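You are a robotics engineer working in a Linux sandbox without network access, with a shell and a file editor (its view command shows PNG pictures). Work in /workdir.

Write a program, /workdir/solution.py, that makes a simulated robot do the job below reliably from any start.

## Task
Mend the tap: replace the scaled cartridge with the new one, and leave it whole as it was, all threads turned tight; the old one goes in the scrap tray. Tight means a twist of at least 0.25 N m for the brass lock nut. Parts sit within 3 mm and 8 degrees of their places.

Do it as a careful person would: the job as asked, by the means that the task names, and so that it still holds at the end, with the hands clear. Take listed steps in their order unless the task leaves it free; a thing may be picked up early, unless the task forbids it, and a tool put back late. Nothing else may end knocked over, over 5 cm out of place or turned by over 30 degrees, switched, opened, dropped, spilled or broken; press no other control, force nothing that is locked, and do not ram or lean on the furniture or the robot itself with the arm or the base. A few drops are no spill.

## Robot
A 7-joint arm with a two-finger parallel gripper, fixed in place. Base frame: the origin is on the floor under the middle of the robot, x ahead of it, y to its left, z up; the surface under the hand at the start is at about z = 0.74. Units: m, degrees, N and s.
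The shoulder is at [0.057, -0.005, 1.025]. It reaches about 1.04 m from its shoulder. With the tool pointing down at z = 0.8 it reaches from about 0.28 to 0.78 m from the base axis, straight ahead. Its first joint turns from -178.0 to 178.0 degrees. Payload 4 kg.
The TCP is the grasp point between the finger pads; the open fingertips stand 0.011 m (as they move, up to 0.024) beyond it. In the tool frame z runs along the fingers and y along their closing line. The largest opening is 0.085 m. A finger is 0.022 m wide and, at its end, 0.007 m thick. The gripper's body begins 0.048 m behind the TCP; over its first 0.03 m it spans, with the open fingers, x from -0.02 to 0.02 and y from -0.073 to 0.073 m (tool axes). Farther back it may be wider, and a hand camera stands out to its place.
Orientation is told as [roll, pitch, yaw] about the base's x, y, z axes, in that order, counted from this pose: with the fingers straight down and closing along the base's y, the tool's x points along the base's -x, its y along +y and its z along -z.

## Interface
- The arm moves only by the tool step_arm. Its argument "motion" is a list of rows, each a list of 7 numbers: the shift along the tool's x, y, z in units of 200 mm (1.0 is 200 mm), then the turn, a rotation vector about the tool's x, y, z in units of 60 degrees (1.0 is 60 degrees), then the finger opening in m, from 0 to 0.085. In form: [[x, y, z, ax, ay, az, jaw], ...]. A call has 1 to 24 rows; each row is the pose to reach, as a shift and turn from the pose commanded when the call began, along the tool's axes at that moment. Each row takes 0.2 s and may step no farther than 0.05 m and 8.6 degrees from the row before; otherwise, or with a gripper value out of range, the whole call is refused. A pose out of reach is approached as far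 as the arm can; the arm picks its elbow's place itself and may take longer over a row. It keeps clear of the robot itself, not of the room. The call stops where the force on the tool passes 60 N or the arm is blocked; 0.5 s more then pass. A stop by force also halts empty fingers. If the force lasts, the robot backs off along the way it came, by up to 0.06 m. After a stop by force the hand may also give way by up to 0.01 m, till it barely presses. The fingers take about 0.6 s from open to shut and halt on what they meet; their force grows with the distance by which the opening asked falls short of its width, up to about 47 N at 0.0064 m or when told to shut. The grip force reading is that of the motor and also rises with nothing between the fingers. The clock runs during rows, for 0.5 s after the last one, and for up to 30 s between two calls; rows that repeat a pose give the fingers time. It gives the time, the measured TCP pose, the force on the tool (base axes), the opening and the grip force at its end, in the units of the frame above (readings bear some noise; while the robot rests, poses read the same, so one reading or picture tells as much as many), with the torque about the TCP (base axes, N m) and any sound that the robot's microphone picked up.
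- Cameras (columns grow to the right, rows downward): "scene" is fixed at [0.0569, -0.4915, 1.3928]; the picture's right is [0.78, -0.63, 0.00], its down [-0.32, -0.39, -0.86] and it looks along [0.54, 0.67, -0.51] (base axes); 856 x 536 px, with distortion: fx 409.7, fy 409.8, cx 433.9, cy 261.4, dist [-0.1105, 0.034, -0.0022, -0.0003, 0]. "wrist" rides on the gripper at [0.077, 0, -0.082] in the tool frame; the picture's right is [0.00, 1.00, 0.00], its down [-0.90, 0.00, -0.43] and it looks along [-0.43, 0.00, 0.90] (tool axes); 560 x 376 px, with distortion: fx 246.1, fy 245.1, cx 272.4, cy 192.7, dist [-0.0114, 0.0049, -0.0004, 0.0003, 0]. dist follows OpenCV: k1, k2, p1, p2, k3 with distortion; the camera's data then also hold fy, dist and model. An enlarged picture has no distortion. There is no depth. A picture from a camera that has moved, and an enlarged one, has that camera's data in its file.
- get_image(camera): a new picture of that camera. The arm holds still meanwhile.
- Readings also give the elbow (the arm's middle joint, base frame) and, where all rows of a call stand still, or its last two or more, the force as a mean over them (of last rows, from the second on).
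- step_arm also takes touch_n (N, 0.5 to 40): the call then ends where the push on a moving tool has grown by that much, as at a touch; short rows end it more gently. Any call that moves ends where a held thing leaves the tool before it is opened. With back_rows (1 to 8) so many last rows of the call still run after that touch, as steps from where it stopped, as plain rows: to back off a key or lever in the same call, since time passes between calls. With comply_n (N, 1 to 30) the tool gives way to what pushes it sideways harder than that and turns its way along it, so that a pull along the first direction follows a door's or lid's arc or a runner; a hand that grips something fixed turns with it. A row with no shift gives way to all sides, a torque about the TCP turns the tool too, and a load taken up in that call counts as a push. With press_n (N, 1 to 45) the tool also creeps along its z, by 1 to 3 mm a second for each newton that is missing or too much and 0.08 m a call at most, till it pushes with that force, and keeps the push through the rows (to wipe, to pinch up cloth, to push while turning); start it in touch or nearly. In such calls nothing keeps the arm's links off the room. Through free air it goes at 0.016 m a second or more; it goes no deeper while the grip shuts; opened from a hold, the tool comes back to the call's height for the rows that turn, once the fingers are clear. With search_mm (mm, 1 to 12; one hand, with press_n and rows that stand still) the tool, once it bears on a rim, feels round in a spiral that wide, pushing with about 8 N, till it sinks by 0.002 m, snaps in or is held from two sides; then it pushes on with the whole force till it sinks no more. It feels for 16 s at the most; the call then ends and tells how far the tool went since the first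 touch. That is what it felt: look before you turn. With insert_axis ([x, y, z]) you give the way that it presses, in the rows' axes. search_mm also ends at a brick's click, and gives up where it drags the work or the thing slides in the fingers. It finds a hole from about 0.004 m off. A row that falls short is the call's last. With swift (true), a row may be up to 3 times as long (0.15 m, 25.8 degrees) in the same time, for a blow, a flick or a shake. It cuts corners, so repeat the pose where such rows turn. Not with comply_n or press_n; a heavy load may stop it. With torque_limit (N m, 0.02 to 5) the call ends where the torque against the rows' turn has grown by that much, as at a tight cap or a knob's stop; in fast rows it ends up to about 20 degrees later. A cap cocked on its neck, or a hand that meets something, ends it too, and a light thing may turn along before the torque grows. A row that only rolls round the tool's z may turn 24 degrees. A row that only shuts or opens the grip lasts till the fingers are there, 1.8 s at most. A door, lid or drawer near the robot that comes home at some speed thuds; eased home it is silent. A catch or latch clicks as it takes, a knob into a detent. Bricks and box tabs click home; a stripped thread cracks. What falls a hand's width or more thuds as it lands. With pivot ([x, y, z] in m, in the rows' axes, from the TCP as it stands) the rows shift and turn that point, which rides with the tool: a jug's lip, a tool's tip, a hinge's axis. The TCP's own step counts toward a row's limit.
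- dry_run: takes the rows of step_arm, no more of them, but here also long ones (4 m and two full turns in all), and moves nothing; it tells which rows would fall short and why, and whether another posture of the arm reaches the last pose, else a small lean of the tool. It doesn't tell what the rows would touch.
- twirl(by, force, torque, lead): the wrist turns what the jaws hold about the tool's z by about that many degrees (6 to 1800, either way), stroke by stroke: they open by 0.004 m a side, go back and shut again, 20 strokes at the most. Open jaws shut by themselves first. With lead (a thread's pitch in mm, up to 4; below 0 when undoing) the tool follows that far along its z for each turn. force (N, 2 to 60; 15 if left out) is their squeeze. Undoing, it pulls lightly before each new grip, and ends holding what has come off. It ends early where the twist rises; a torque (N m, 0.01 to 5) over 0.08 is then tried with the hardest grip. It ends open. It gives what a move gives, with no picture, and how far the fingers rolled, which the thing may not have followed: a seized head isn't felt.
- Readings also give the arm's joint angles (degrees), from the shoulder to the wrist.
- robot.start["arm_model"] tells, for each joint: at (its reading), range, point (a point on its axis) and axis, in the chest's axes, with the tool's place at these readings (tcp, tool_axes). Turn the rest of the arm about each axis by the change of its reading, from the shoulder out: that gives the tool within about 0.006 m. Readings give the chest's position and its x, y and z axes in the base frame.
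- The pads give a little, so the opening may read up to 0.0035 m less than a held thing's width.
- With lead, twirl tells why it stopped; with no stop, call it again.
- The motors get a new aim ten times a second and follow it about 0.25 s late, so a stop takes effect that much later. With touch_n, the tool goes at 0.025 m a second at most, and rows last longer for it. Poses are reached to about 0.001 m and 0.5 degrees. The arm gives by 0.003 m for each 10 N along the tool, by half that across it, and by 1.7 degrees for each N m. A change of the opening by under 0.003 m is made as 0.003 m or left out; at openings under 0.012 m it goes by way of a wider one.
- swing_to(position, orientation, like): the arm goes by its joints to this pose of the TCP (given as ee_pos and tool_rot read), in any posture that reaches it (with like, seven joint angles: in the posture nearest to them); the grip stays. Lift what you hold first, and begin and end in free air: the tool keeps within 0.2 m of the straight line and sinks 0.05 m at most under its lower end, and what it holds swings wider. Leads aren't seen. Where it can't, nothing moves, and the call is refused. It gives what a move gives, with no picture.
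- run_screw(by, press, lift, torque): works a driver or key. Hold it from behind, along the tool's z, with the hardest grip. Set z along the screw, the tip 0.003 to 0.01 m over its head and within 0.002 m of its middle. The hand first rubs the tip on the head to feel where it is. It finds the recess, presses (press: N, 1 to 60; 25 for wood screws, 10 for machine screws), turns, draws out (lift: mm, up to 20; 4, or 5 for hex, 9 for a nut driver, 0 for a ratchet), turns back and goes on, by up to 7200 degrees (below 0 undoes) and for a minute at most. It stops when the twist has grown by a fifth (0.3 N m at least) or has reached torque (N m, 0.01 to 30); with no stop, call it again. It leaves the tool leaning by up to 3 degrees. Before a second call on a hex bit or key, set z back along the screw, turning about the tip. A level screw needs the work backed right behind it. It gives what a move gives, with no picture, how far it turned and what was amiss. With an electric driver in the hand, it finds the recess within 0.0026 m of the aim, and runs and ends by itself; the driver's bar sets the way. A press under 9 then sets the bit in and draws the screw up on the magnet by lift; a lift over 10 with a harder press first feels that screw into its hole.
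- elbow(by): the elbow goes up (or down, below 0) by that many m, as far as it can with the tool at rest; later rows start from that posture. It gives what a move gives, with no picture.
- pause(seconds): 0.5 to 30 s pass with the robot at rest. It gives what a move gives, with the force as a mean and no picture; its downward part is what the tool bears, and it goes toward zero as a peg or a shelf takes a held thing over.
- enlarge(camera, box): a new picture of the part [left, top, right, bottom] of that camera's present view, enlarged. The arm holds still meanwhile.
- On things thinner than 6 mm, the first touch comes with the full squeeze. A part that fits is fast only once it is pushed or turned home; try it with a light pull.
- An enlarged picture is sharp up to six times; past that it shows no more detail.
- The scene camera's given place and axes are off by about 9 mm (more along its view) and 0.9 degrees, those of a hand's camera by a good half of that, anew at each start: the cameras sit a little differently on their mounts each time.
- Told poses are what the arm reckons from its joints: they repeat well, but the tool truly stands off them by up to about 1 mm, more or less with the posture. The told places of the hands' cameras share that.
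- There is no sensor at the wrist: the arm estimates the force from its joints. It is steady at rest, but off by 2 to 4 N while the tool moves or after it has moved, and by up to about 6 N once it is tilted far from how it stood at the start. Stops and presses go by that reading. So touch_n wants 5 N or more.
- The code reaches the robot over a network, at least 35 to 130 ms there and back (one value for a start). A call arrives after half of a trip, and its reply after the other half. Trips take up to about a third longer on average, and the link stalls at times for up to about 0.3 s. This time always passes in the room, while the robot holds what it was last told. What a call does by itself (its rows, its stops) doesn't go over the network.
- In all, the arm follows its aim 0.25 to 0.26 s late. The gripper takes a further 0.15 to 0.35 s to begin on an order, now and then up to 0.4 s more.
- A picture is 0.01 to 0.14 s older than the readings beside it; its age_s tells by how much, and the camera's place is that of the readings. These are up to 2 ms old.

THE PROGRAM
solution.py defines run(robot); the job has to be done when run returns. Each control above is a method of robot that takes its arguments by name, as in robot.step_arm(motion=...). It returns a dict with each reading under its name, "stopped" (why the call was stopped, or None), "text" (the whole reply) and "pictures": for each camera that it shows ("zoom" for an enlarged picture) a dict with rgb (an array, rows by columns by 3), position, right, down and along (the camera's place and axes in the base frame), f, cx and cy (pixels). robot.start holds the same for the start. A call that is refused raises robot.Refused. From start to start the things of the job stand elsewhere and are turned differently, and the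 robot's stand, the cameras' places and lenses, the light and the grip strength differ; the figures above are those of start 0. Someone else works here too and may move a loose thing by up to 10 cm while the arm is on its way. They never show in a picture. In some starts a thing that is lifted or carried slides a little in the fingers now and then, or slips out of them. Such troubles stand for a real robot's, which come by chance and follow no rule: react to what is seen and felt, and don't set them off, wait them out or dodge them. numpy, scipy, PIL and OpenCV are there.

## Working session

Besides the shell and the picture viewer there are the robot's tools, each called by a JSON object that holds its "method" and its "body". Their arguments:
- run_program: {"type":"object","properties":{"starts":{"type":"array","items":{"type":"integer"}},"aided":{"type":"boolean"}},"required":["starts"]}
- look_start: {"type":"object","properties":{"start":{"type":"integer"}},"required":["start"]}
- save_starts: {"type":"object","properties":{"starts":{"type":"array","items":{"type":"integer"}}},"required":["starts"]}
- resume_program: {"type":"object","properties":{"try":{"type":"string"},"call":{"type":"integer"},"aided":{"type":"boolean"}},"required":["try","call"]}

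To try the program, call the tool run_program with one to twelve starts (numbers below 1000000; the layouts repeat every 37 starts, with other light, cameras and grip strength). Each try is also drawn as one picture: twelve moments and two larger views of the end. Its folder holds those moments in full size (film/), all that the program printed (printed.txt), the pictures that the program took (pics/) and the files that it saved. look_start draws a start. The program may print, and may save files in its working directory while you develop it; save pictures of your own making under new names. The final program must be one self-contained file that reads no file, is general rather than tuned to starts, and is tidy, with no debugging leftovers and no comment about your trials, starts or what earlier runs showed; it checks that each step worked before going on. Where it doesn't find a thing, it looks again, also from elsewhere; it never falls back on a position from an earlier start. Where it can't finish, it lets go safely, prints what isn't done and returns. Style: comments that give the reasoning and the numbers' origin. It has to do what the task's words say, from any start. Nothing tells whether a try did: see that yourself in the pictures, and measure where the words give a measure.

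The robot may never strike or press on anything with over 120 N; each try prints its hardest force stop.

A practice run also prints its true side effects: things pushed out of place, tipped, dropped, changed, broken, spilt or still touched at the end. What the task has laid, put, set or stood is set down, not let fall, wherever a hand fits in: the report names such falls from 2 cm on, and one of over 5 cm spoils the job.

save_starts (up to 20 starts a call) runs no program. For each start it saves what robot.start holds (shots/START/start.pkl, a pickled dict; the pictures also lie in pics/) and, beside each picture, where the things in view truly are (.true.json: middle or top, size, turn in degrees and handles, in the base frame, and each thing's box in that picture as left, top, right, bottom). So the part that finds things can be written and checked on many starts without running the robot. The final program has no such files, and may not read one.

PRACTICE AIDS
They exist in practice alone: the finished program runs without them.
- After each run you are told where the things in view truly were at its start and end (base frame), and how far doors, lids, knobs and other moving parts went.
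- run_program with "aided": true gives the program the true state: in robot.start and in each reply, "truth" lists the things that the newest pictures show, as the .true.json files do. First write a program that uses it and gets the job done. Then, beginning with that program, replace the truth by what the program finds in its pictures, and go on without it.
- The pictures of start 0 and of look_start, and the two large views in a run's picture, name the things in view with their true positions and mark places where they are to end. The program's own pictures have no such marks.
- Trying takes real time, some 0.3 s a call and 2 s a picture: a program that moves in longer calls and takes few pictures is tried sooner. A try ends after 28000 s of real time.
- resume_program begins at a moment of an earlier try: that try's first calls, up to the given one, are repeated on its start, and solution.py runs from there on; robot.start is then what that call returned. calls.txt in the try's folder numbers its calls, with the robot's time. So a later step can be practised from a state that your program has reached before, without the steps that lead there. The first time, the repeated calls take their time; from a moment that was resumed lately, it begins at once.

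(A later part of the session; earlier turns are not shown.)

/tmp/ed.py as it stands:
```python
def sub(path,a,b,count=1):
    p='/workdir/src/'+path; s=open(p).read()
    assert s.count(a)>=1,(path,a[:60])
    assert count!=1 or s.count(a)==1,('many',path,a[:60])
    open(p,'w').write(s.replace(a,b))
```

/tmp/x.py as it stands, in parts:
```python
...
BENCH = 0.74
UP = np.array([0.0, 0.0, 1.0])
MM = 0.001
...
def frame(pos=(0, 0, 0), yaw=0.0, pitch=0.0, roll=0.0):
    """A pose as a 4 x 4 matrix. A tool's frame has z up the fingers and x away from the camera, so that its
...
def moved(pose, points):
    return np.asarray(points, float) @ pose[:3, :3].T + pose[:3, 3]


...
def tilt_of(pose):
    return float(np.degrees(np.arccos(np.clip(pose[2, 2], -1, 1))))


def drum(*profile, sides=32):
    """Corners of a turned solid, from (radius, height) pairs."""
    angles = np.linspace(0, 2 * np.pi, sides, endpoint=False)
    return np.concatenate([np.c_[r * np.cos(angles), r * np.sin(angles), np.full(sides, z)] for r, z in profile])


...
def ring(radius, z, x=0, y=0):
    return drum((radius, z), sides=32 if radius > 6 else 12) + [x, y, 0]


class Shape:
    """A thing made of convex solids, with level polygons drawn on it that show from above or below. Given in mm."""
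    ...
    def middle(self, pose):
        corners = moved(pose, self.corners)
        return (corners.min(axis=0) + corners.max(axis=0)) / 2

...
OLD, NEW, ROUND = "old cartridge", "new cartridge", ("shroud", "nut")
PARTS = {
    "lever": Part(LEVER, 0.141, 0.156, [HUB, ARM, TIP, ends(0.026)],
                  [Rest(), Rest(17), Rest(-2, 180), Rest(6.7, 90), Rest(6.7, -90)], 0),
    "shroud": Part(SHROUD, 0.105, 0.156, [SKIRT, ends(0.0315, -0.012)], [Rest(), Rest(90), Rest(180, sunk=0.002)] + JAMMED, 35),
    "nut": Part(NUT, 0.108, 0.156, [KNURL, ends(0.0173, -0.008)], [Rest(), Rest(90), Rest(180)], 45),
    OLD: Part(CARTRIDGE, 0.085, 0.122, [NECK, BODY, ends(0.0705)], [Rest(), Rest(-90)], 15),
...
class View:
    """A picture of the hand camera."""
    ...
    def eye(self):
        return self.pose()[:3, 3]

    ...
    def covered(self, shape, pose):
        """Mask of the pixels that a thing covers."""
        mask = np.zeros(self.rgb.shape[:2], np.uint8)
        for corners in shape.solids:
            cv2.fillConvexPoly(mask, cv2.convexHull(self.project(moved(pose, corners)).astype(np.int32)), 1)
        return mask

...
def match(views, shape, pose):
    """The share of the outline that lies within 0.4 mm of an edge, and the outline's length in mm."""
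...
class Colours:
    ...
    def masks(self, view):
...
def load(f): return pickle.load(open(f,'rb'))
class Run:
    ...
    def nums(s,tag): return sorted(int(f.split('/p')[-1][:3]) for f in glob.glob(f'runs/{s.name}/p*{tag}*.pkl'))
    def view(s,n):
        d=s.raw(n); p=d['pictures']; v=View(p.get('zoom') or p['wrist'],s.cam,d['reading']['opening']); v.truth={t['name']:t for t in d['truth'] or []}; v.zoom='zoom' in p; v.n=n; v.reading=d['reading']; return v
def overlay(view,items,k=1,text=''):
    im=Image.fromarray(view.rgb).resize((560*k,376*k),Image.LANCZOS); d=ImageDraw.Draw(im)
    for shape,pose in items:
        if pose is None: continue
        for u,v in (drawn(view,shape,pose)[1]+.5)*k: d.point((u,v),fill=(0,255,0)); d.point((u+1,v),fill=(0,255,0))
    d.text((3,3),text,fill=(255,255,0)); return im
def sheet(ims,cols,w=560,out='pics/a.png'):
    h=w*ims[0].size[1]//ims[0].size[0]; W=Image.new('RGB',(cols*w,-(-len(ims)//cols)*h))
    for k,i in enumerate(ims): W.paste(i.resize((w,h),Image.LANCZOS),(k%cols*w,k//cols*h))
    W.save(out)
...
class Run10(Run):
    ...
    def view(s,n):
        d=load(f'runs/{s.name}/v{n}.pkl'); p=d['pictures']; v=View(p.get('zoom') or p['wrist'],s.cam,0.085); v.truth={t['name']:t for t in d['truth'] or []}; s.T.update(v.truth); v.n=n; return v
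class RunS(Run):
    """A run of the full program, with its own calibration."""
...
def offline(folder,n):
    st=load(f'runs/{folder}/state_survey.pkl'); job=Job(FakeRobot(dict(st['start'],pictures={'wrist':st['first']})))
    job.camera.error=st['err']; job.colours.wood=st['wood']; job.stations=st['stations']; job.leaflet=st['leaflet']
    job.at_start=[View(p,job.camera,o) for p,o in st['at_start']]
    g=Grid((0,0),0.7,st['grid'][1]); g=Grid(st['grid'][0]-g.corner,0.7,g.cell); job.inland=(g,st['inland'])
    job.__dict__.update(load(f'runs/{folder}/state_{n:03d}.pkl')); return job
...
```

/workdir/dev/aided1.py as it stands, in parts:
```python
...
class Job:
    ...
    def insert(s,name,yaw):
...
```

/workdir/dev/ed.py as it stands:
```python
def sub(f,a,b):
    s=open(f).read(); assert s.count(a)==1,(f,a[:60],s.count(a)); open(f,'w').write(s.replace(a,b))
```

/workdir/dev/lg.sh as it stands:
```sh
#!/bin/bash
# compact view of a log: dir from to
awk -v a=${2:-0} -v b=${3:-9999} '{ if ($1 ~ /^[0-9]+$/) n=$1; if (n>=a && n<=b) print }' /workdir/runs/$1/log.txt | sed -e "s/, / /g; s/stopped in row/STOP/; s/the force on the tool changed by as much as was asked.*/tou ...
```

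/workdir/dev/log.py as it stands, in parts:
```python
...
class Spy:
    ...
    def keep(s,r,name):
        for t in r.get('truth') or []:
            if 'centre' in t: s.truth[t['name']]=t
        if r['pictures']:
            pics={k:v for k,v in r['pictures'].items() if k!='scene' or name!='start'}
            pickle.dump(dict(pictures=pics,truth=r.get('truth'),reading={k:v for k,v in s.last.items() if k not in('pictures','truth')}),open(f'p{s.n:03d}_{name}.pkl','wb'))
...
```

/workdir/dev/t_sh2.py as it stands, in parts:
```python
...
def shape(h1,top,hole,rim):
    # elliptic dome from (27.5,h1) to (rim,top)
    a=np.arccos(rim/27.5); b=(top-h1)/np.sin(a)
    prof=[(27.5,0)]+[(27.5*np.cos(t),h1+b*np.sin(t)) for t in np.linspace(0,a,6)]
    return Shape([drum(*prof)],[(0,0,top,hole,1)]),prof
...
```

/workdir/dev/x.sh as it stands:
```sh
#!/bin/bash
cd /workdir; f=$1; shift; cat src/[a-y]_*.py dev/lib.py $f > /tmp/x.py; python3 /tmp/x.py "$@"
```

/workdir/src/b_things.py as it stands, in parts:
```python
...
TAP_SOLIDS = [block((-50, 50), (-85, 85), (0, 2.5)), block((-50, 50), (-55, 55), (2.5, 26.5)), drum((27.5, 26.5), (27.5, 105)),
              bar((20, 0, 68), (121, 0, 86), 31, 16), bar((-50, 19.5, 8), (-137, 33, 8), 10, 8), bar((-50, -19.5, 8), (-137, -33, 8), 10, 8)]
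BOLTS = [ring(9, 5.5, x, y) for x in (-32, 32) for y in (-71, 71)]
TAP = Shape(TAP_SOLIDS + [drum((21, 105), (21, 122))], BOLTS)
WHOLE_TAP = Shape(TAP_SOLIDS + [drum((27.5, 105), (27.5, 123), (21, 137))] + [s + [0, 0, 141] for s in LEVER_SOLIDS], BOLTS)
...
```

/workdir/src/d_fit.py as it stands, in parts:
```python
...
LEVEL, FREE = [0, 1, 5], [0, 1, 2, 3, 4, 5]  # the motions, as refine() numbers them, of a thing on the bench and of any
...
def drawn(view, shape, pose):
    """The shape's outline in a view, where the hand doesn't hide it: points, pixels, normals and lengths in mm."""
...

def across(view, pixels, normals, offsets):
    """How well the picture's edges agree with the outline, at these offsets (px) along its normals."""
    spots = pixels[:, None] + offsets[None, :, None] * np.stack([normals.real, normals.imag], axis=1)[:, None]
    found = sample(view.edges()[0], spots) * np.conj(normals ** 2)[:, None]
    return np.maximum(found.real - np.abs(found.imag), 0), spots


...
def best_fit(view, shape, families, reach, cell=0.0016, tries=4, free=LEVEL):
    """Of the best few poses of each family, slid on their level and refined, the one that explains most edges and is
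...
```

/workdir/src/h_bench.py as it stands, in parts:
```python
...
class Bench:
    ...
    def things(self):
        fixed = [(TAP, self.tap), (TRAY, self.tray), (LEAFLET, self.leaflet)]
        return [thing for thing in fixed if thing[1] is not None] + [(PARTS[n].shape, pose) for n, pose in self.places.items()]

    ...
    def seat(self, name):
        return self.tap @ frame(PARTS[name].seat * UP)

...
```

```bash
cd /workdir && cat > dev/t_perch.py <<'E'
import re
def cases(tag):
    out=[]
    for d in sorted(glob.glob('runs/029_start*')):
        name=d[5:]; L=open(d+'/log.txt').read().split('\n')
        try: R=RunS(name)
        except Exception: continue
        for n in R.nums(tag):
            i=[k for k,l in enumerate(L) if l.startswith(f'{n-1} hover')]
            if not i: continue
            m=re.match(r'\s+fit (\w+) ([\d.]+) (\[.*?\]) (\[.*?\])',L[i[0]+1]); f=[l for l in L[i[0]:i[0]+40] if 'found' in l]
            if m and f: out.append((name,n,' '.join(f[0].split()[1:-1]),float(m[2]),eval(m[3]),eval(m[4])))
    return out
TN={OLD:'scaled cartridge',NEW:'new cartridge','lever':'chrome mixer lever','shroud':'chrome dome shroud','nut':'brass lock nut'}
if __name__=='__main__':
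    C=cases('examine_tap'); ims=[]; last=None; keep=[]
    for name,n,part,s,p,a in C:
        v=RunS(name).view(n); pose=frame(np.array(p)*MM+[0,0,BENCH],a[2],a[1],a[0]); t=v.truth.get(TN[part]); key=(name,part,t and tuple(t['centre']))
        if key==last: continue
        last=key; keep.append((name,n,part))
        mid=PARTS[part].shape.middle(pose)
        ims.append(overlay(v,[(PARTS[part].shape,pose)],1,f"{name[4:]} {n} {part} {s} tilt {tilt_of(pose):.0f} true {t and (t['tilt'],np.round((np.array(t['centre'])-mid)*1e3).tolist())}"))
    print(len(C),len(ims)); pickle.dump(keep,open('/tmp/perch.pkl','wb')); sheet(ims[:20],4,480)
E
dev/x.sh dev/t_perch.py
```

```text
94 28
```

View /workdir/pics/a.png

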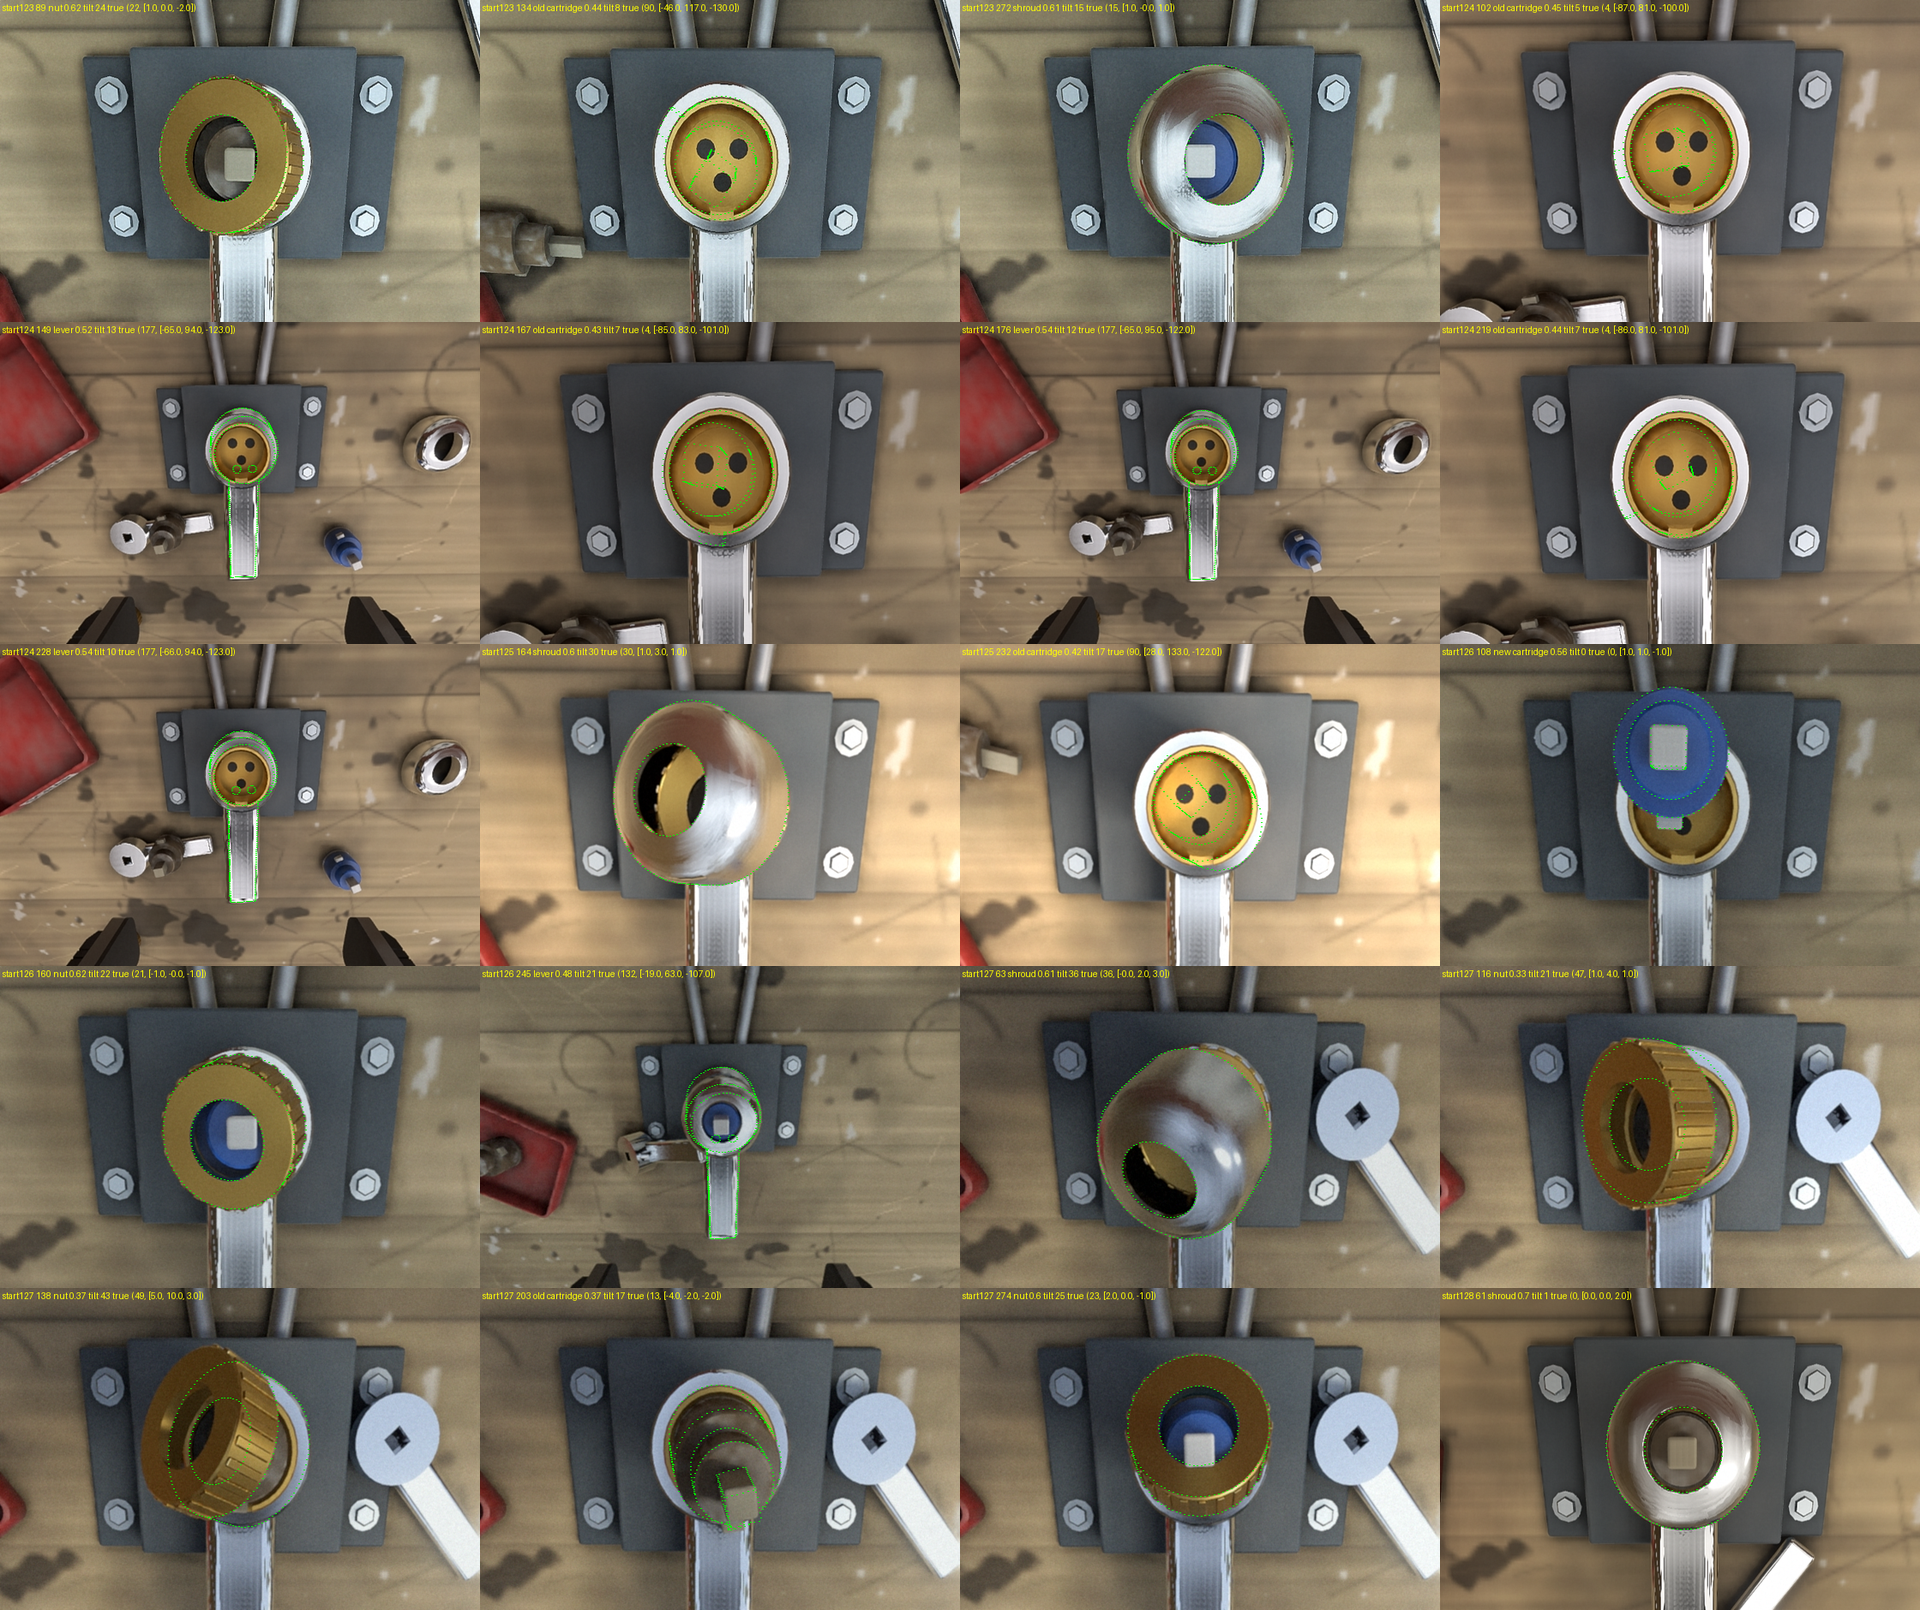

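```bash
cd /workdir && python3 - <<'E'
import sys; sys.path.insert(0,'dev')
from ed import sub
sub('src/d_fit.py','''def across(view,''','''def without(view, things):
    """The view with a strip of 1.3 mm along these things' outlines hidden, so that their edges can't pass for another's."""
    edges, clear, crisp = view.edges()
    other, clear = View(view.picture, view.camera, view.opening), clear.copy()
    for shape, pose in things:
        points, pixels, _, _ = drawn(view, shape, pose)
        for pixel, distance in zip(pixels, np.linalg.norm(points - view.eye(), axis=1)):
            cv2.circle(clear, np.rint(pixel).astype(int).tolist(), int(1 + 1.3 * MM * view.focal[0] / distance), 0, -1)
    other.found_edges = edges * clear, clear, crisp
    return other


def across(view,''')
sub('src/b_things.py','''TAP = Shape(TAP_SOLIDS + [drum((21, 105), (21, 122))], BOLTS)''','''TAP = Shape(TAP_SOLIDS + [drum((21, 105), (21, 122))], BOLTS + [ring(18, 122)])''')
E
cat > dev/t_perch2.py <<'E'
TN={OLD:'scaled cartridge',NEW:'new cartridge','lever':'chrome mixer lever','shroud':'chrome dome shroud','nut':'brass lock nut'}
import multiprocessing as mp
def known(name,v,part):
    job=offline(name,int(sorted(glob.glob(f'runs/{name}/state_[0-9]*.pkl'))[1][-7:-4])); job.places={}
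    for n,tn in TN.items():
        t=v.truth.get(tn)
        if t and n!=part and np.linalg.norm(PARTS[n].shape.middle(job.seat(n))-t['centre'])<0.008: job.places[n]=job.seat(n)
    return job
def one(a):
    name,n,part=a
    v=RunS(name).view(n); job=known(name,v,part); t=v.truth.get(TN[part]); P=PARTS[part]; seat=job.seat(part); lever=part=='lever'
    core=np.array([0,0,P.handles[-1].width/2])
    turns=[(tilt,0) for tilt in (0,20,40,60,80)]+[(20,35),(20,-35),(50,40),(50,-40)]*lever
    fam=[[frame(moved(seat,core+rise*UP),yaw,pitch,roll)@frame(-core) for rise in (0.006,0.018,0.03) for yaw in range(0,360,8 if lever else 20)] for pitch,roll in turns]
    w=without(v,job.things()); t0=time.time()
    pose,s,l=best_fit(w,P.shape,fam,0.024,free=FREE,tries=TR); mid=P.shape.middle(pose)
    m=job.colours.masks(v); ins=v.covered(P.shape,pose)>0
    txt=f"{name[4:]} {n} {part} {s:.2f} {l:.0f} all {match([v],P.shape,pose)[0]:.2f} brass {m['brass'][ins].mean():.2f} tilt {tilt_of(pose):.0f} true {t and (t['tilt'],np.round((np.array(t['centre'])-mid)*1e3).tolist())} {time.time()-t0:.0f}s"
    v.rgb=v.rgb*(0.5+0.5*w.edges()[1][...,None]); v.rgb=v.rgb.astype(np.uint8)
    return txt,overlay(v,[(P.shape,pose)],1,txt)
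TR=4
if __name__=='__main__':
    cv2.setNumThreads(1)
    with mp.Pool(2) as Q: R=Q.map(one,pickle.load(open('/tmp/perch.pkl','rb')),1)
    for t,_ in R: print(t)
    sheet([i for _,i in R][8:28],4,480)
E
export OMP_NUM_THREADS=1 OPENBLAS_NUM_THREADS=1; time dev/x.sh dev/t_perch2.py
```

```text
start123 89 nut 0.58 225 all 0.62 brass 0.67 tilt 23 true (22, [1.0, 0.0, -2.0]) 1s
start123 134 old cartridge 0.27 191 all 0.41 brass 0.76 tilt 2 true (90, [-47.0, 118.0, -128.0]) 1s
start123 272 shroud 0.58 237 all 0.61 brass 0.06 tilt 14 true (15, [1.0, -0.0, 1.0]) 1s
start124 102 old cartridge 0.28 214 all 0.44 brass 0.82 tilt 2 true (4, [-87.0, 80.0, -100.0]) 1s
start124 149 lever 0.39 358 all 0.37 brass 0.26 tilt 30 true (177, [-70.0, 90.0, -132.0]) 4s
start124 167 old cartridge 0.27 241 all 0.24 brass 0.53 tilt 85 true (4, [-66.0, 83.0, -79.0]) 1s
start124 176 lever 0.40 426 all 0.39 brass 0.31 tilt 11 true (177, [-69.0, 96.0, -120.0]) 4s
start124 219 old cartridge 0.27 222 all 0.40 brass 0.71 tilt 7 true (4, [-84.0, 79.0, -114.0]) 1s
start124 228 lever 0.36 429 all 0.32 brass 0.28 tilt 11 true (177, [-70.0, 90.0, -125.0]) 4s
start125 164 shroud 0.61 182 all 0.51 brass 0.10 tilt 23 true (30, [1.0, 3.0, 1.0]) 1s
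start125 232 old cartridge 0.24 217 all 0.24 brass 0.41 tilt 83 true (90, [44.0, 125.0, -128.0]) 1s
start126 108 new cartridge 0.59 241 all 0.57 brass 0.00 tilt 1 true (0, [0.0, 0.0, -1.0]) 1s
start126 160 nut 0.59 218 all 0.62 brass 0.58 tilt 22 true (21, [-0.0, -0.0, -1.0]) 1s
start126 245 lever 0.57 239 all 0.46 brass 0.00 tilt 26 true (132, [-19.0, 63.0, -107.0]) 4s
start127 63 shroud 0.56 177 all 0.54 brass 0.02 tilt 35 true (36, [0.0, 2.0, 5.0]) 1s
start127 116 nut 0.48 222 all 0.48 brass 0.87 tilt 49 true (47, [2.0, 1.0, -4.0]) 1s
start127 138 nut 0.35 155 all 0.30 brass 0.32 tilt 87 true (49, [30.0, 11.0, 2.0]) 1s
start127 203 old cartridge 0.38 281 all 0.37 brass 0.00 tilt 13 true (13, [-2.0, -1.0, 3.0]) 1s
start127 274 nut 0.45 189 all 0.42 brass 0.59 tilt 6 true (23, [3.0, 0.0, -6.0]) 1s
start128 61 shroud 0.69 245 all 0.69 brass 0.00 tilt 1 true (0, [0.0, 0.0, 2.0]) 1s
start128 111 nut 0.59 215 all 0.62 brass 0.68 tilt 23 true (23, [1.0, 0.0, -2.0]) 1s
start128 153 old cartridge 0.41 307 all 0.43 brass 0.00 tilt 54 true (55, [4.0, -4.0, 7.0]) 1s
start128 170 old cartridge 0.44 306 all 0.45 brass 0.00 tilt 50 true (50, [4.0, -4.0, 5.0]) 1s
start128 281 new cartridge 0.37 275 all 0.38 brass 0.00 tilt 59 true (61, [-4.0, 3.0, 7.0]) 1s
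start129 87 nut 0.61 220 all 0.66 brass 0.62 tilt 23 true (21, [1.0, 0.0, -1.0]) 1s
start129 186 new cartridge 0.48 279 all 0.49 brass 0.00 tilt 55 true (49, [5.0, 1.0, 2.0]) 1s
start130 66 shroud 0.62 196 all 0.61 brass 0.03 tilt 37 true (37, [-2.0, -0.0, 3.0]) 1s
start131 51 shroud 0.63 258 all 0.64 brass 0.12 tilt 25 true (24, [2.0, -2.0, 5.0]) 1s
real	0m25.646s
user	0m45.787s
sys	0m0.466s
```

```bash
cd /workdir && dev/lg.sh 029_start131 0 999 130 | grep -v "TRAY\|unwind" | sed -n '/MONKEY drops new/,$p' | head -60; ls runs/029_start131/film | head -20
```

```text
>>> MONKEY drops new cartridge on [ 7. -3.  3.] [12.  1.]
115 regard_ t231.9 n3 [641.3 99.2 253.2] [11.7 1.8 -162.7] F [0.6 1.0 -3.0] Tz -0.19 op 56.2 0 q7 22  
116 regard_ t233.8 n2 [641.3 99.2 253.4] [11.7 1.7 -162.7] F [0.54 1.07 -3.02] Tz -0.21 op 0 48 q7 22  
>>> Setback: the new cartridge slipped out of the fingers.
117 rise t235.0 n3 [641.1 99.4 303.4] [11.7 1.7 -162.7] F [-1.4 1.4 -1.3] Tz -0.1 op 0 48 q7 21  
118 hover t237.1 n7 [476.7 221.6 138.0] [0.1 -0.2 -155.4] F [0.86 1.12 -1.98] Tz -0.05 op 85.1 0 q7 25  
   fit LEVER 0.66 [544.2 252.2 0] [0 0 -154.8] 487
   found lever True
  T mixer lever [0.511 0.236 0.756] -64.0 tilt 0 [0.74 0.771]
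120 hover t241.1 n7 [410.3 -15.0 138.4] [0.1 0.2 177.5] F [-0.49 1.96 -2.51] Tz -0.07 op 85.1 0 q7 34  
   fit SHROUD 0.68 [488.2 -19.5 0] [0 0 -1.3] 307
   found shroud True
  T dome shroud [0.489 -0.019 0.756] -116.0 tilt 0 [0.74 0.772]
122 hover t244.4 n5 [529.7 -94.1 137.9] [0 -0.1 168.8] F [-0.97 0.72 -1.39] Tz -0.02 op 85.1 0 q7 33  
   fit NUT 0.83 [604.5 -110.1 0] [0 0 2.5] 271
   found nut True
  T brass lock nut [0.605 -0.11 0.748] -53.0 tilt 0 [0.74 0.757]
124 find t246.7 n7 [537.2 -107.9 399.9] [-0.1 15.1 167.2] F [-1.82 0.29 -1.7] Tz -0.08 op 85.1 0 q7 20  
127 find t253.2 n6 [542.4 79.1 400.3] [0.1 27.8 -170.4] F [-1.09 -1.89 -0.87] Tz 0.05 op 85.1 0 q7 -3  
129 find t255.0 n6 [477.0 254.2 401.3] [-0.1 14.9 -148.7] F [-1.43 0.12 -1.38] Tz -0.08 op 85.1 0 q7 -9  
131 find t257.1 n7 [571.7 96.4 268.6] [-0.2 -0.3 -179.7] F [-2.04 2.17 0.18] Tz -0.2 op 85.1 0 q7 -20  
133 dry every row is in reach
134 hover t262.5 n11 [930.1 354.1 108.8] [-0.4 44.9 -158.0] F [-4.03 -2.34 -1.02] Tz -0.08 op 85.1 0 q7 -8  
   fit CARTRIDGE 0.49 [970.5 343.6 17.3] [-30.3 -90.0 0] 369
   found new cartridge True
  T new cartridge [0.942 0.364 0.757] -122.0 tilt 90 [0.732 0.781]
136 find t267.1 n14 [537.0 -108.0 400.0] [-0.3 14.9 167.3] F [-0.52 0.41 -1.8] Tz -0.15 op 85.1 0 q7 -5  
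138 find t268.9 n6 [542.9 79.2 400.5] [-0.2 27.8 -170.7] F [-1.68 -2.54 -1.76] Tz -0.15 op 85.1 0 q7 -4  
140 find t270.8 n6 [477.5 254.4 401.0] [-0.1 14.9 -148.5] F [-0.77 -1.56 -1.48] Tz -0.12 op 85.1 0 q7 -11  
142 find t272.9 n7 [571.5 96.8 268.9] [-0.2 -0.2 -179.9] F [-0.56 1.82 -0.86] Tz -0.1 op 85.1 0 q7 -22  
144 dry every row is in reach
145 hover t278.2 n11 [931.3 353.9 107.7] [-0.4 44.8 -158.0] F [-3.47 -0.91 -0.63] Tz -0.43 op 85.1 0 q7 -8  
   fit CARTRIDGE 0.47 [970.7 343.8 17.3] [-30.3 -90.0 0] 378
   found new cartridge True
  T new cartridge [0.942 0.364 0.757] -122.0 tilt 90 [0.732 0.781]
>>> Setback: the hand had no room to take the new cartridge.
147 rise t280.2 n3 [930.6 354.8 157.2] [-0.4 44.8 -158.0] F [-1.3 -1.4 -1.6] Tz -0.06 op 85.1 0 q7 -5  
148 hover t283.5 n11 [476.9 222.0 138.2] [0.2 0 -155.0] F [0.08 -1.18 -1.38] Tz -0.07 op 85.1 0 q7 -23  
   fit LEVER 0.68 [544.0 252.2 0] [0 0 -155.2] 486
   found lever True
  T mixer lever [0.511 0.236 0.756] -64.0 tilt 0 [0.74 0.771]
150 hover t287.4 n7 [410.3 -14.6 138.4] [0 0.1 177.1] F [-0.14 0.73 -1.45] Tz -0.15 op 85.1 0 q7 -16  
   fit SHROUD 0.68 [487.8 -19.2 0] [0 0 -1.0] 307
   found shroud True
  T dome shroud [0.489 -0.019 0.756] -116.0 tilt 0 [0.74 0.772]
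152 hover t290.5 n5 [528.2 -93.1 138.6] [-0.1 0.1 168.6] F [-1.72 0.85 -1.28] Tz -0.13 op 85.1 0 q7 -14  
   fit NUT 0.83 [604.5 -110.1 0] [0 0 3.1] 272
   found nut True
  T brass lock nut [0.605 -0.11 0.748] -53.0 tilt 0 [0.74 0.757]
154 find t292.9 n7 [535.6 -106.7 400.5] [0.1 15.1 167.0] F [0.06 0.56 -2.14] Tz -0.1 op 85.1 0 q7 -6  
156 find t294.8 n6 [542.2 80.8 399.6] [0.1 28.2 -170.8] F [-2.67 -0.13 -1.37] Tz -0.19 op 85.1 0 q7 -5  
158 find t296.7 n6 [478.0 256.2 399.5] [0.1 15.2 -149.0] F [-1.5 -0.24 -1.05] Tz -0.15 op 85.1 0 q7 -13  
160 find t298.7 n7 [571.8 97.8 268.1] [0.1 0.1 179.8] F [-1.52 1.89 -2.12] Tz 0.05 op 85.1 0 q7 -24  
162 dry every row is in reach
163 hover t304.1 n11 [935.7 353.3 108.6] [0 45.2 -158.3] F [-2.8 -2.1 -0.41] Tz -0.03 op 85.1 0 q7 -8  
   fit CARTRIDGE 0.48 [970.8 343.5 17.3] [-30.4 -90.0 0] 390
   found new cartridge True
  T new cartridge [0.942 0.364 0.757] -122.0 tilt 90 [0.732 0.781]
165 find t308.7 n14 [535.6 -105.9 399.6] [-0.1 15.3 166.9] F [-0.01 0.32 -2.64] Tz -0.07 op 85.1 0 q7 -8  
167 find t310.6 n6 [542.2 81.0 399.5] [0.2 28.0 -170.7] F [-1.65 -1.15 -2.22] Tz -0.06 op 85.1 0 q7 -7  
00_0s.png
01_26s.png
02_49s.png
03_76s.png
04_101s.png
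05_133s.png
06_184s.png
07_231s.png
08_291s.png
09_366s.png
10_458s.png
11_561s.png
```

```bash
cd /workdir && wc -l src/* && cat src/0_doc.txt src/a_head* src/b_things*
```

```text
    9 src/0_doc.txt
  141 src/a_head.py
  105 src/b_things.py
  117 src/c_view.py
  115 src/d_fit.py
   56 src/e_camera.py
   41 src/f_colour.py
  124 src/g_arm.py
  355 src/h_bench.py
  631 src/i_job.py
 1694 total
"""Changes the cartridge of a mixer tap.

The lever, the shroud and the lock nut come off and are set on the bench, the scaled cartridge goes into the scrap
tray, and the new cartridge, nut, shroud and lever go on in that order.

Things are found by laying their outlines over the hand camera's pictures, and fitted by touch. A loose part is looked
at anew before each grasp, and a held one before it is used. One that has slipped out of the fingers is searched for
and turned the right way up. Lengths are in m, angles in degrees and forces in N, unless a comment says otherwise.
"""
import contextlib
import itertools
import re
from collections import namedtuple

import cv2
import numpy as np
from scipy.optimize import least_squares
from scipy.spatial import ConvexHull
from scipy.spatial.transform import Rotation

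BENCH = 0.74
UP = np.array([0.0, 0.0, 1.0])
MM = 0.001


# ---------------------------------------------------------------------------------------------------- geometry

def unit(angle):
    """Level unit vector at this heading (degrees)."""
    return np.array([np.cos(np.radians(angle)), np.sin(np.radians(angle))])


def heading(v):
    return float(np.degrees(np.arctan2(v[1], v[0])))


def wrap(angle, period=360.0):
    return (angle + period / 2) % period - period / 2


def at(xy, height):
    """The point that high above the bench."""
    return np.array([xy[0], xy[1], BENCH + height])


def frame(pos=(0, 0, 0), yaw=0.0, pitch=0.0, roll=0.0):
    """A pose as a 4 x 4 matrix. A tool's frame has z up the fingers and x away from the camera, so that its
    angles are those that the robot tells; a part's frame sits in the middle of its foot, with x to its arm or lug."""
    pose = np.eye(4)
    pose[:3, :3] = Rotation.from_euler("xyz", [roll, pitch, yaw], degrees=True).as_matrix()
    pose[:3, 3] = pos
    return pose


def moved(pose, points):
    return np.asarray(points, float) @ pose[:3, :3].T + pose[:3, 3]


def shifted(pose, by):
    return frame(by) @ pose


def spun(pose, about, yaw):
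    """The pose, turned about the upright line through a point."""
    return frame(about, yaw) @ shifted(pose, -about)


def tilt_of(pose):
    return float(np.degrees(np.arccos(np.clip(pose[2, 2], -1, 1))))


def drum(*profile, sides=32):
    """Corners of a turned solid, from (radius, height) pairs."""
    angles = np.linspace(0, 2 * np.pi, sides, endpoint=False)
    return np.concatenate([np.c_[r * np.cos(angles), r * np.sin(angles), np.full(sides, z)] for r, z in profile])


def block(xs, ys, zs):
    return np.array(list(itertools.product(xs, ys, zs)), float)


def lattice(xs, ys, zs):
    """Points at most 14 mm apart that fill a box."""
    return block(*(np.linspace(low, high, 2 + int(abs(high - low) / 14)) for low, high in (xs, ys, zs)))


def ring(radius, z, x=0, y=0):
    return drum((radius, z), sides=32 if radius > 6 else 12) + [x, y, 0]


class Shape:
    """A thing made of convex solids, with level polygons drawn on it that show from above or below. Given in mm."""

    def __init__(self, solids, above=(), below=(), spacing=1.5):
        self.solids = [corners * MM for corners in solids]
        self.corners = np.concatenate(self.solids)
        self.planes, edges = [], []
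        for corners in solids:
            hull = ConvexHull(corners)
            self.planes.append(np.unique(np.round(hull.equations, 5), axis=0) * [1, 1, 1, MM])
            for face, others in enumerate(hull.neighbors):
                for k, other in enumerate(others):
                    left, right = hull.equations[[face, other], :3]
                    if other > face and left @ right < 0.9999:
                        edges.append((*corners[np.delete(hull.simplices[face], k)], left, right, left @ right < 0.87))
        for facing, marks in ((UP, above), (-UP, below)):
            edges += [(a, b, facing, facing, True) for mark in marks for a, b in zip(mark, np.roll(mark, 1, axis=0))]
        samples = []
        for a, b, left, right, sharp in edges:
            length = np.linalg.norm(b - a)
            count = max(1, round(length / spacing))
            samples += [np.r_[(a + (b - a) * (i + 0.5) / count) * MM, (b - a) / length, left, right, sharp, length / count]
                        for i in range(count)]
        self.samples = np.array(samples)
        self.filling = self.samples[::max(1, len(samples) // 300), :3]

    def outline(self, pose, eye):
        """Points on the creases and contours seen from the eye, their directions, and the mm that each stands for."""
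        eye = moved(np.linalg.inv(pose), eye)
        rays = eye - self.samples[:, :3]
        left, right = (rays * self.samples[:, 6:9]).sum(axis=1) > 0, (rays * self.samples[:, 9:12]).sum(axis=1) > 0
        seen = self.samples[(left != right) | (left & (self.samples[:, 12] > 0))]
        for planes in self.planes:
            # A ray is blocked if it is inside all of a solid's planes at once; 0.5 mm keeps a solid off its own edges.
            near = seen[:, :3] @ planes[:, :3].T + planes[:, 3] + 0.5 * MM
            far = planes[:, :3] @ eye + planes[:, 3] + 0.5 * MM
            cross = near / (near - far + 1e-12)
            enters = np.where(far < near, cross, 0.0).max(axis=1)
            leaves = np.where(far >= near, cross, 1.0).min(axis=1)
            seen = seen[enters >= leaves]
        return moved(pose, seen[:, :3]), seen[:, 3:6] @ pose[:3, :3].T, seen[:, 13]

    def middle(self, pose):
        corners = moved(pose, self.corners)
        return (corners.min(axis=0) + corners.max(axis=0)) / 2

    def lowest(self, pose):
        corners = moved(pose, self.corners)
        return corners[corners[:, 2].argmin()]

    def resting(self, pose, level=0.0):
        """The pose, raised or lowered till the thing just touches the level that high above the bench."""
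        return shifted(pose, (BENCH + level - self.lowest(pose)[2]) * UP)

    def gap(self, pose, points):
        """How far each point stays off the thing, at least."""
        local = moved(np.linalg.inv(pose), points)
        return np.min([(local @ planes[:, :3].T + planes[:, 3]).max(axis=-1) for planes in self.planes], axis=0)


# ---------------------------------------------------------------------------------------------------- the things
# All sizes are in mm, measured by laying these outlines over enlarged pictures and by feeling with the fingers.

def bar(start, end, width, thick):
    """A bar whose top face runs from start to end, (x, y, z) each, mostly along x."""
    return np.concatenate([block([0], (-width / 2, width / 2), (-thick, 0)) + point for point in (start, end)])


LEVER_SOLIDS = [drum((21, 0), (21, 21.5), (18.3, 26)), bar((12, 0, 21.5), (96, 0, 30.5), 19.5, 8)]
LEVER = Shape(LEVER_SOLIDS, [ring(2.6, 27.3, 8, y) for y in (4.8, -4.8)], [block((-4.6, 4.6), (-4.6, 4.6), [0])[[0, 1, 3, 2]]])
SHROUD = Shape([drum((27.5, 0), (27.5, 22.3), (27, 24.6), (25.7, 26.9), (23.4, 29), (20.4, 30.8), (16.6, 32.4))],
               [ring(13.3, 32.4)], [ring(25.5, 0)])
NUT = Shape([drum((23.2, 0), (23.2, 17.3))], [ring(13, 17.3)], [ring(20.7, 0)])
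CARTRIDGE = Shape([drum((17.3, 0), (17.3, 36)), drum((12, 36), (12, 51)), block((-4.3, 4.3), (-4.3, 4.3), (51, 70.5)),
                   block((16.5, 20.6), (-4, 4), (27, 34))])

# The tap's frame lies on the bench under its axis, with x to the spout: plate, deck, body, spout and two hoses.
TAP_SOLIDS = [block((-50, 50), (-85, 85), (0, 2.5)), block((-50, 50), (-55, 55), (2.5, 26.5)), drum((27.5, 26.5), (27.5, 105)),
              bar((20, 0, 68), (121, 0, 86), 31, 16), bar((-50, 19.5, 8), (-137, 33, 8), 10, 8), bar((-50, -19.5, 8), (-137, -33, 8), 10, 8)]
BOLTS = [ring(9, 5.5, x, y) for x in (-32, 32) for y in (-71, 71)]
TAP = Shape(TAP_SOLIDS + [drum((21, 105), (21, 122))], BOLTS + [ring(18, 122)])
WHOLE_TAP = Shape(TAP_SOLIDS + [drum((27.5, 105), (27.5, 123), (21, 137))] + [s + [0, 0, 141] for s in LEVER_SOLIDS], BOLTS)

TRAY = Shape([block((-65, 65), (side * 47, side * 50), (0, 30)) for side in (1, -1)]
             + [block((side * 62, side * 65), (-50, 50), (0, 30)) for side in (1, -1)])
TRAY_FLOOR, DECK = 0.004, 0.0265

# The leaflet leans back from its lower edge, which runs along y; the room behind it counts as taken.
LEAFLET = Shape([np.concatenate([block((-195, 0), (-215, 215), [0]), block((-195, -132), (-215, 215), [268])])], spacing=50)

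PADS = Shape([block((-11, 11), (side * 42.5, side * 49.5), (-10.7, 26.8)) for side in (1, -1)])

# A place to grip, in m. width: between the pads; span: what they must open round; x: its place along the part's x;
# low, high: the stretch of the part's z that the fingertips may reach; axial: the pads lie on the part's ends.
Handle = namedtuple("Handle", "width span x low high axial", defaults=[False])
HUB = Handle(0.042, 0.042, 0, 0.0032, 0.0235)
ARM, TIP = Handle(0.022, 0.022, 0.037, 0.008, 0.025), Handle(0.022, 0.022, 0.08, 0.013, 0.028)
NECK, BODY = Handle(0.024, 0.036, 0, 0.039, 0.07), Handle(0.0346, 0.041, 0, 0.003, 0.03)
SKIRT, KNURL = Handle(0.055, 0.055, 0, 0.0034, 0.021), Handle(0.048, 0.048, 0, 0.0026, 0.0147)


def ends(length, x=0.0):
    """The handle from end to end of a part that lies on its side. A ring is taken above its axis, where it has a rim."""
    return Handle(length, length + 0.004, x, length / 2 - 0.011, length / 2 + 0.011, True)


# A way to lie. The lever also rests on its tip and on its side. A shroud that has fallen may jam in the bench's top
# at any tilt, about 23 mm deep or on its side deeper still, and creep along there.
Rest = namedtuple("Rest", "pitch roll sunk", defaults=(0, 0, 0.0))
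JAMMED = [Rest(pitch, sunk=0.023) for pitch in (55, 80, 108, 136, 160, 180)] + [Rest(90, sunk=0.03), Rest(90, sunk=0.0425)]

# seat: its foot's height on the tap; entry: the height at which its foot is clear of the tap; handles: the one for
# the work first, the axial one last; tipping: from this tilt it safely falls back onto its foot (some 15 degrees short
# of the balance).
Part = namedtuple("Part", "shape seat entry handles rests tipping")
OLD, NEW, ROUND = "old cartridge", "new cartridge", ("shroud", "nut")
PARTS = {
    "lever": Part(LEVER, 0.141, 0.156, [HUB, ARM, TIP, ends(0.026)],
                  [Rest(), Rest(17), Rest(-2, 180), Rest(6.7, 90), Rest(6.7, -90)], 0),
    "shroud": Part(SHROUD, 0.105, 0.156, [SKIRT, ends(0.0315, -0.012)], [Rest(), Rest(90), Rest(180, sunk=0.002)] + JAMMED, 35),
    "nut": Part(NUT, 0.108, 0.156, [KNURL, ends(0.0173, -0.008)], [Rest(), Rest(90), Rest(180)], 45),
    OLD: Part(CARTRIDGE, 0.085, 0.122, [NECK, BODY, ends(0.0705)], [Rest(), Rest(-90)], 15),
}
PARTS[NEW] = PARTS[OLD]

# The nut's thread: three turns of 1.5 mm. The task's 0.25 N m plus the 0.2 N m by which the torque reading may err.
THREAD, PITCH, TIGHT = 1080.0, 0.0015, 0.45


def jammed(name, pose):
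    return PARTS[name].shape.lowest(pose)[2] < BENCH - 0.01


def perched(name, pose):
    return PARTS[name].shape.middle(pose)[2] > BENCH + 0.07


def reach_of_tips(opening):
    """How far the fingertips stand beyond the TCP: 11 mm open, 24 mm shut, on the arc of the finger links."""
    return 0.024 - 0.013 * (opening / 0.085) ** 2


def hand_points(opening):
    """Points that fill the fingers, knuckles, palm, camera and wrist, in the tool's frame."""
    opening = min(opening, 0.085)
    pad, tip = opening / MM / 2, reach_of_tips(opening) / MM
    half = np.concatenate([lattice((-11, 11), (pad, pad + 7), (-tip, 37 - tip)), lattice((-14, 14), (pad + 7, pad + 24), (30 - tip, 48)),
                           lattice((-22, 22), (0, 64 + pad / 4), (48, 78)), lattice((-100, -55), (0, 26), (68, 110)),
                           lattice((-92, -50), (0, 48), (150, 195))])
    wrist = drum(*((45 + z / 30, z) for z in range(80, 360, 20)), sides=16)
    return np.concatenate([half, half * [1, -1, 1], wrist]) * MM


def grasp(handle, pose, yaw, pitch):
    """The tool's pose to hold a part. The point of the pads that is 11 mm from their tip and from either side lies
    on the handle's axis, as deep as their corners may go, and they stay 2 mm above the bench."""
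    tool = frame((0, 0, 0), yaw, pitch)
    along = tool[:3, 2] @ pose[:3, 2]
    corner = 0.011 * (abs(along) + np.sqrt(max(0.0, 1 - along ** 2)))
    height = handle.low + corner if along > -0.1 else handle.high - corner
    tool = shifted(tool, moved(pose, (handle.x, 0, height)) + tool[:3, 2] * (reach_of_tips(handle.width) - 0.011))
    tips = moved(tool, block((-0.011, 0.011), [0], [-reach_of_tips(handle.width)]))
    return shifted(tool, max(0.0, BENCH + 0.002 - tips[:, 2].min()) * UP)
```

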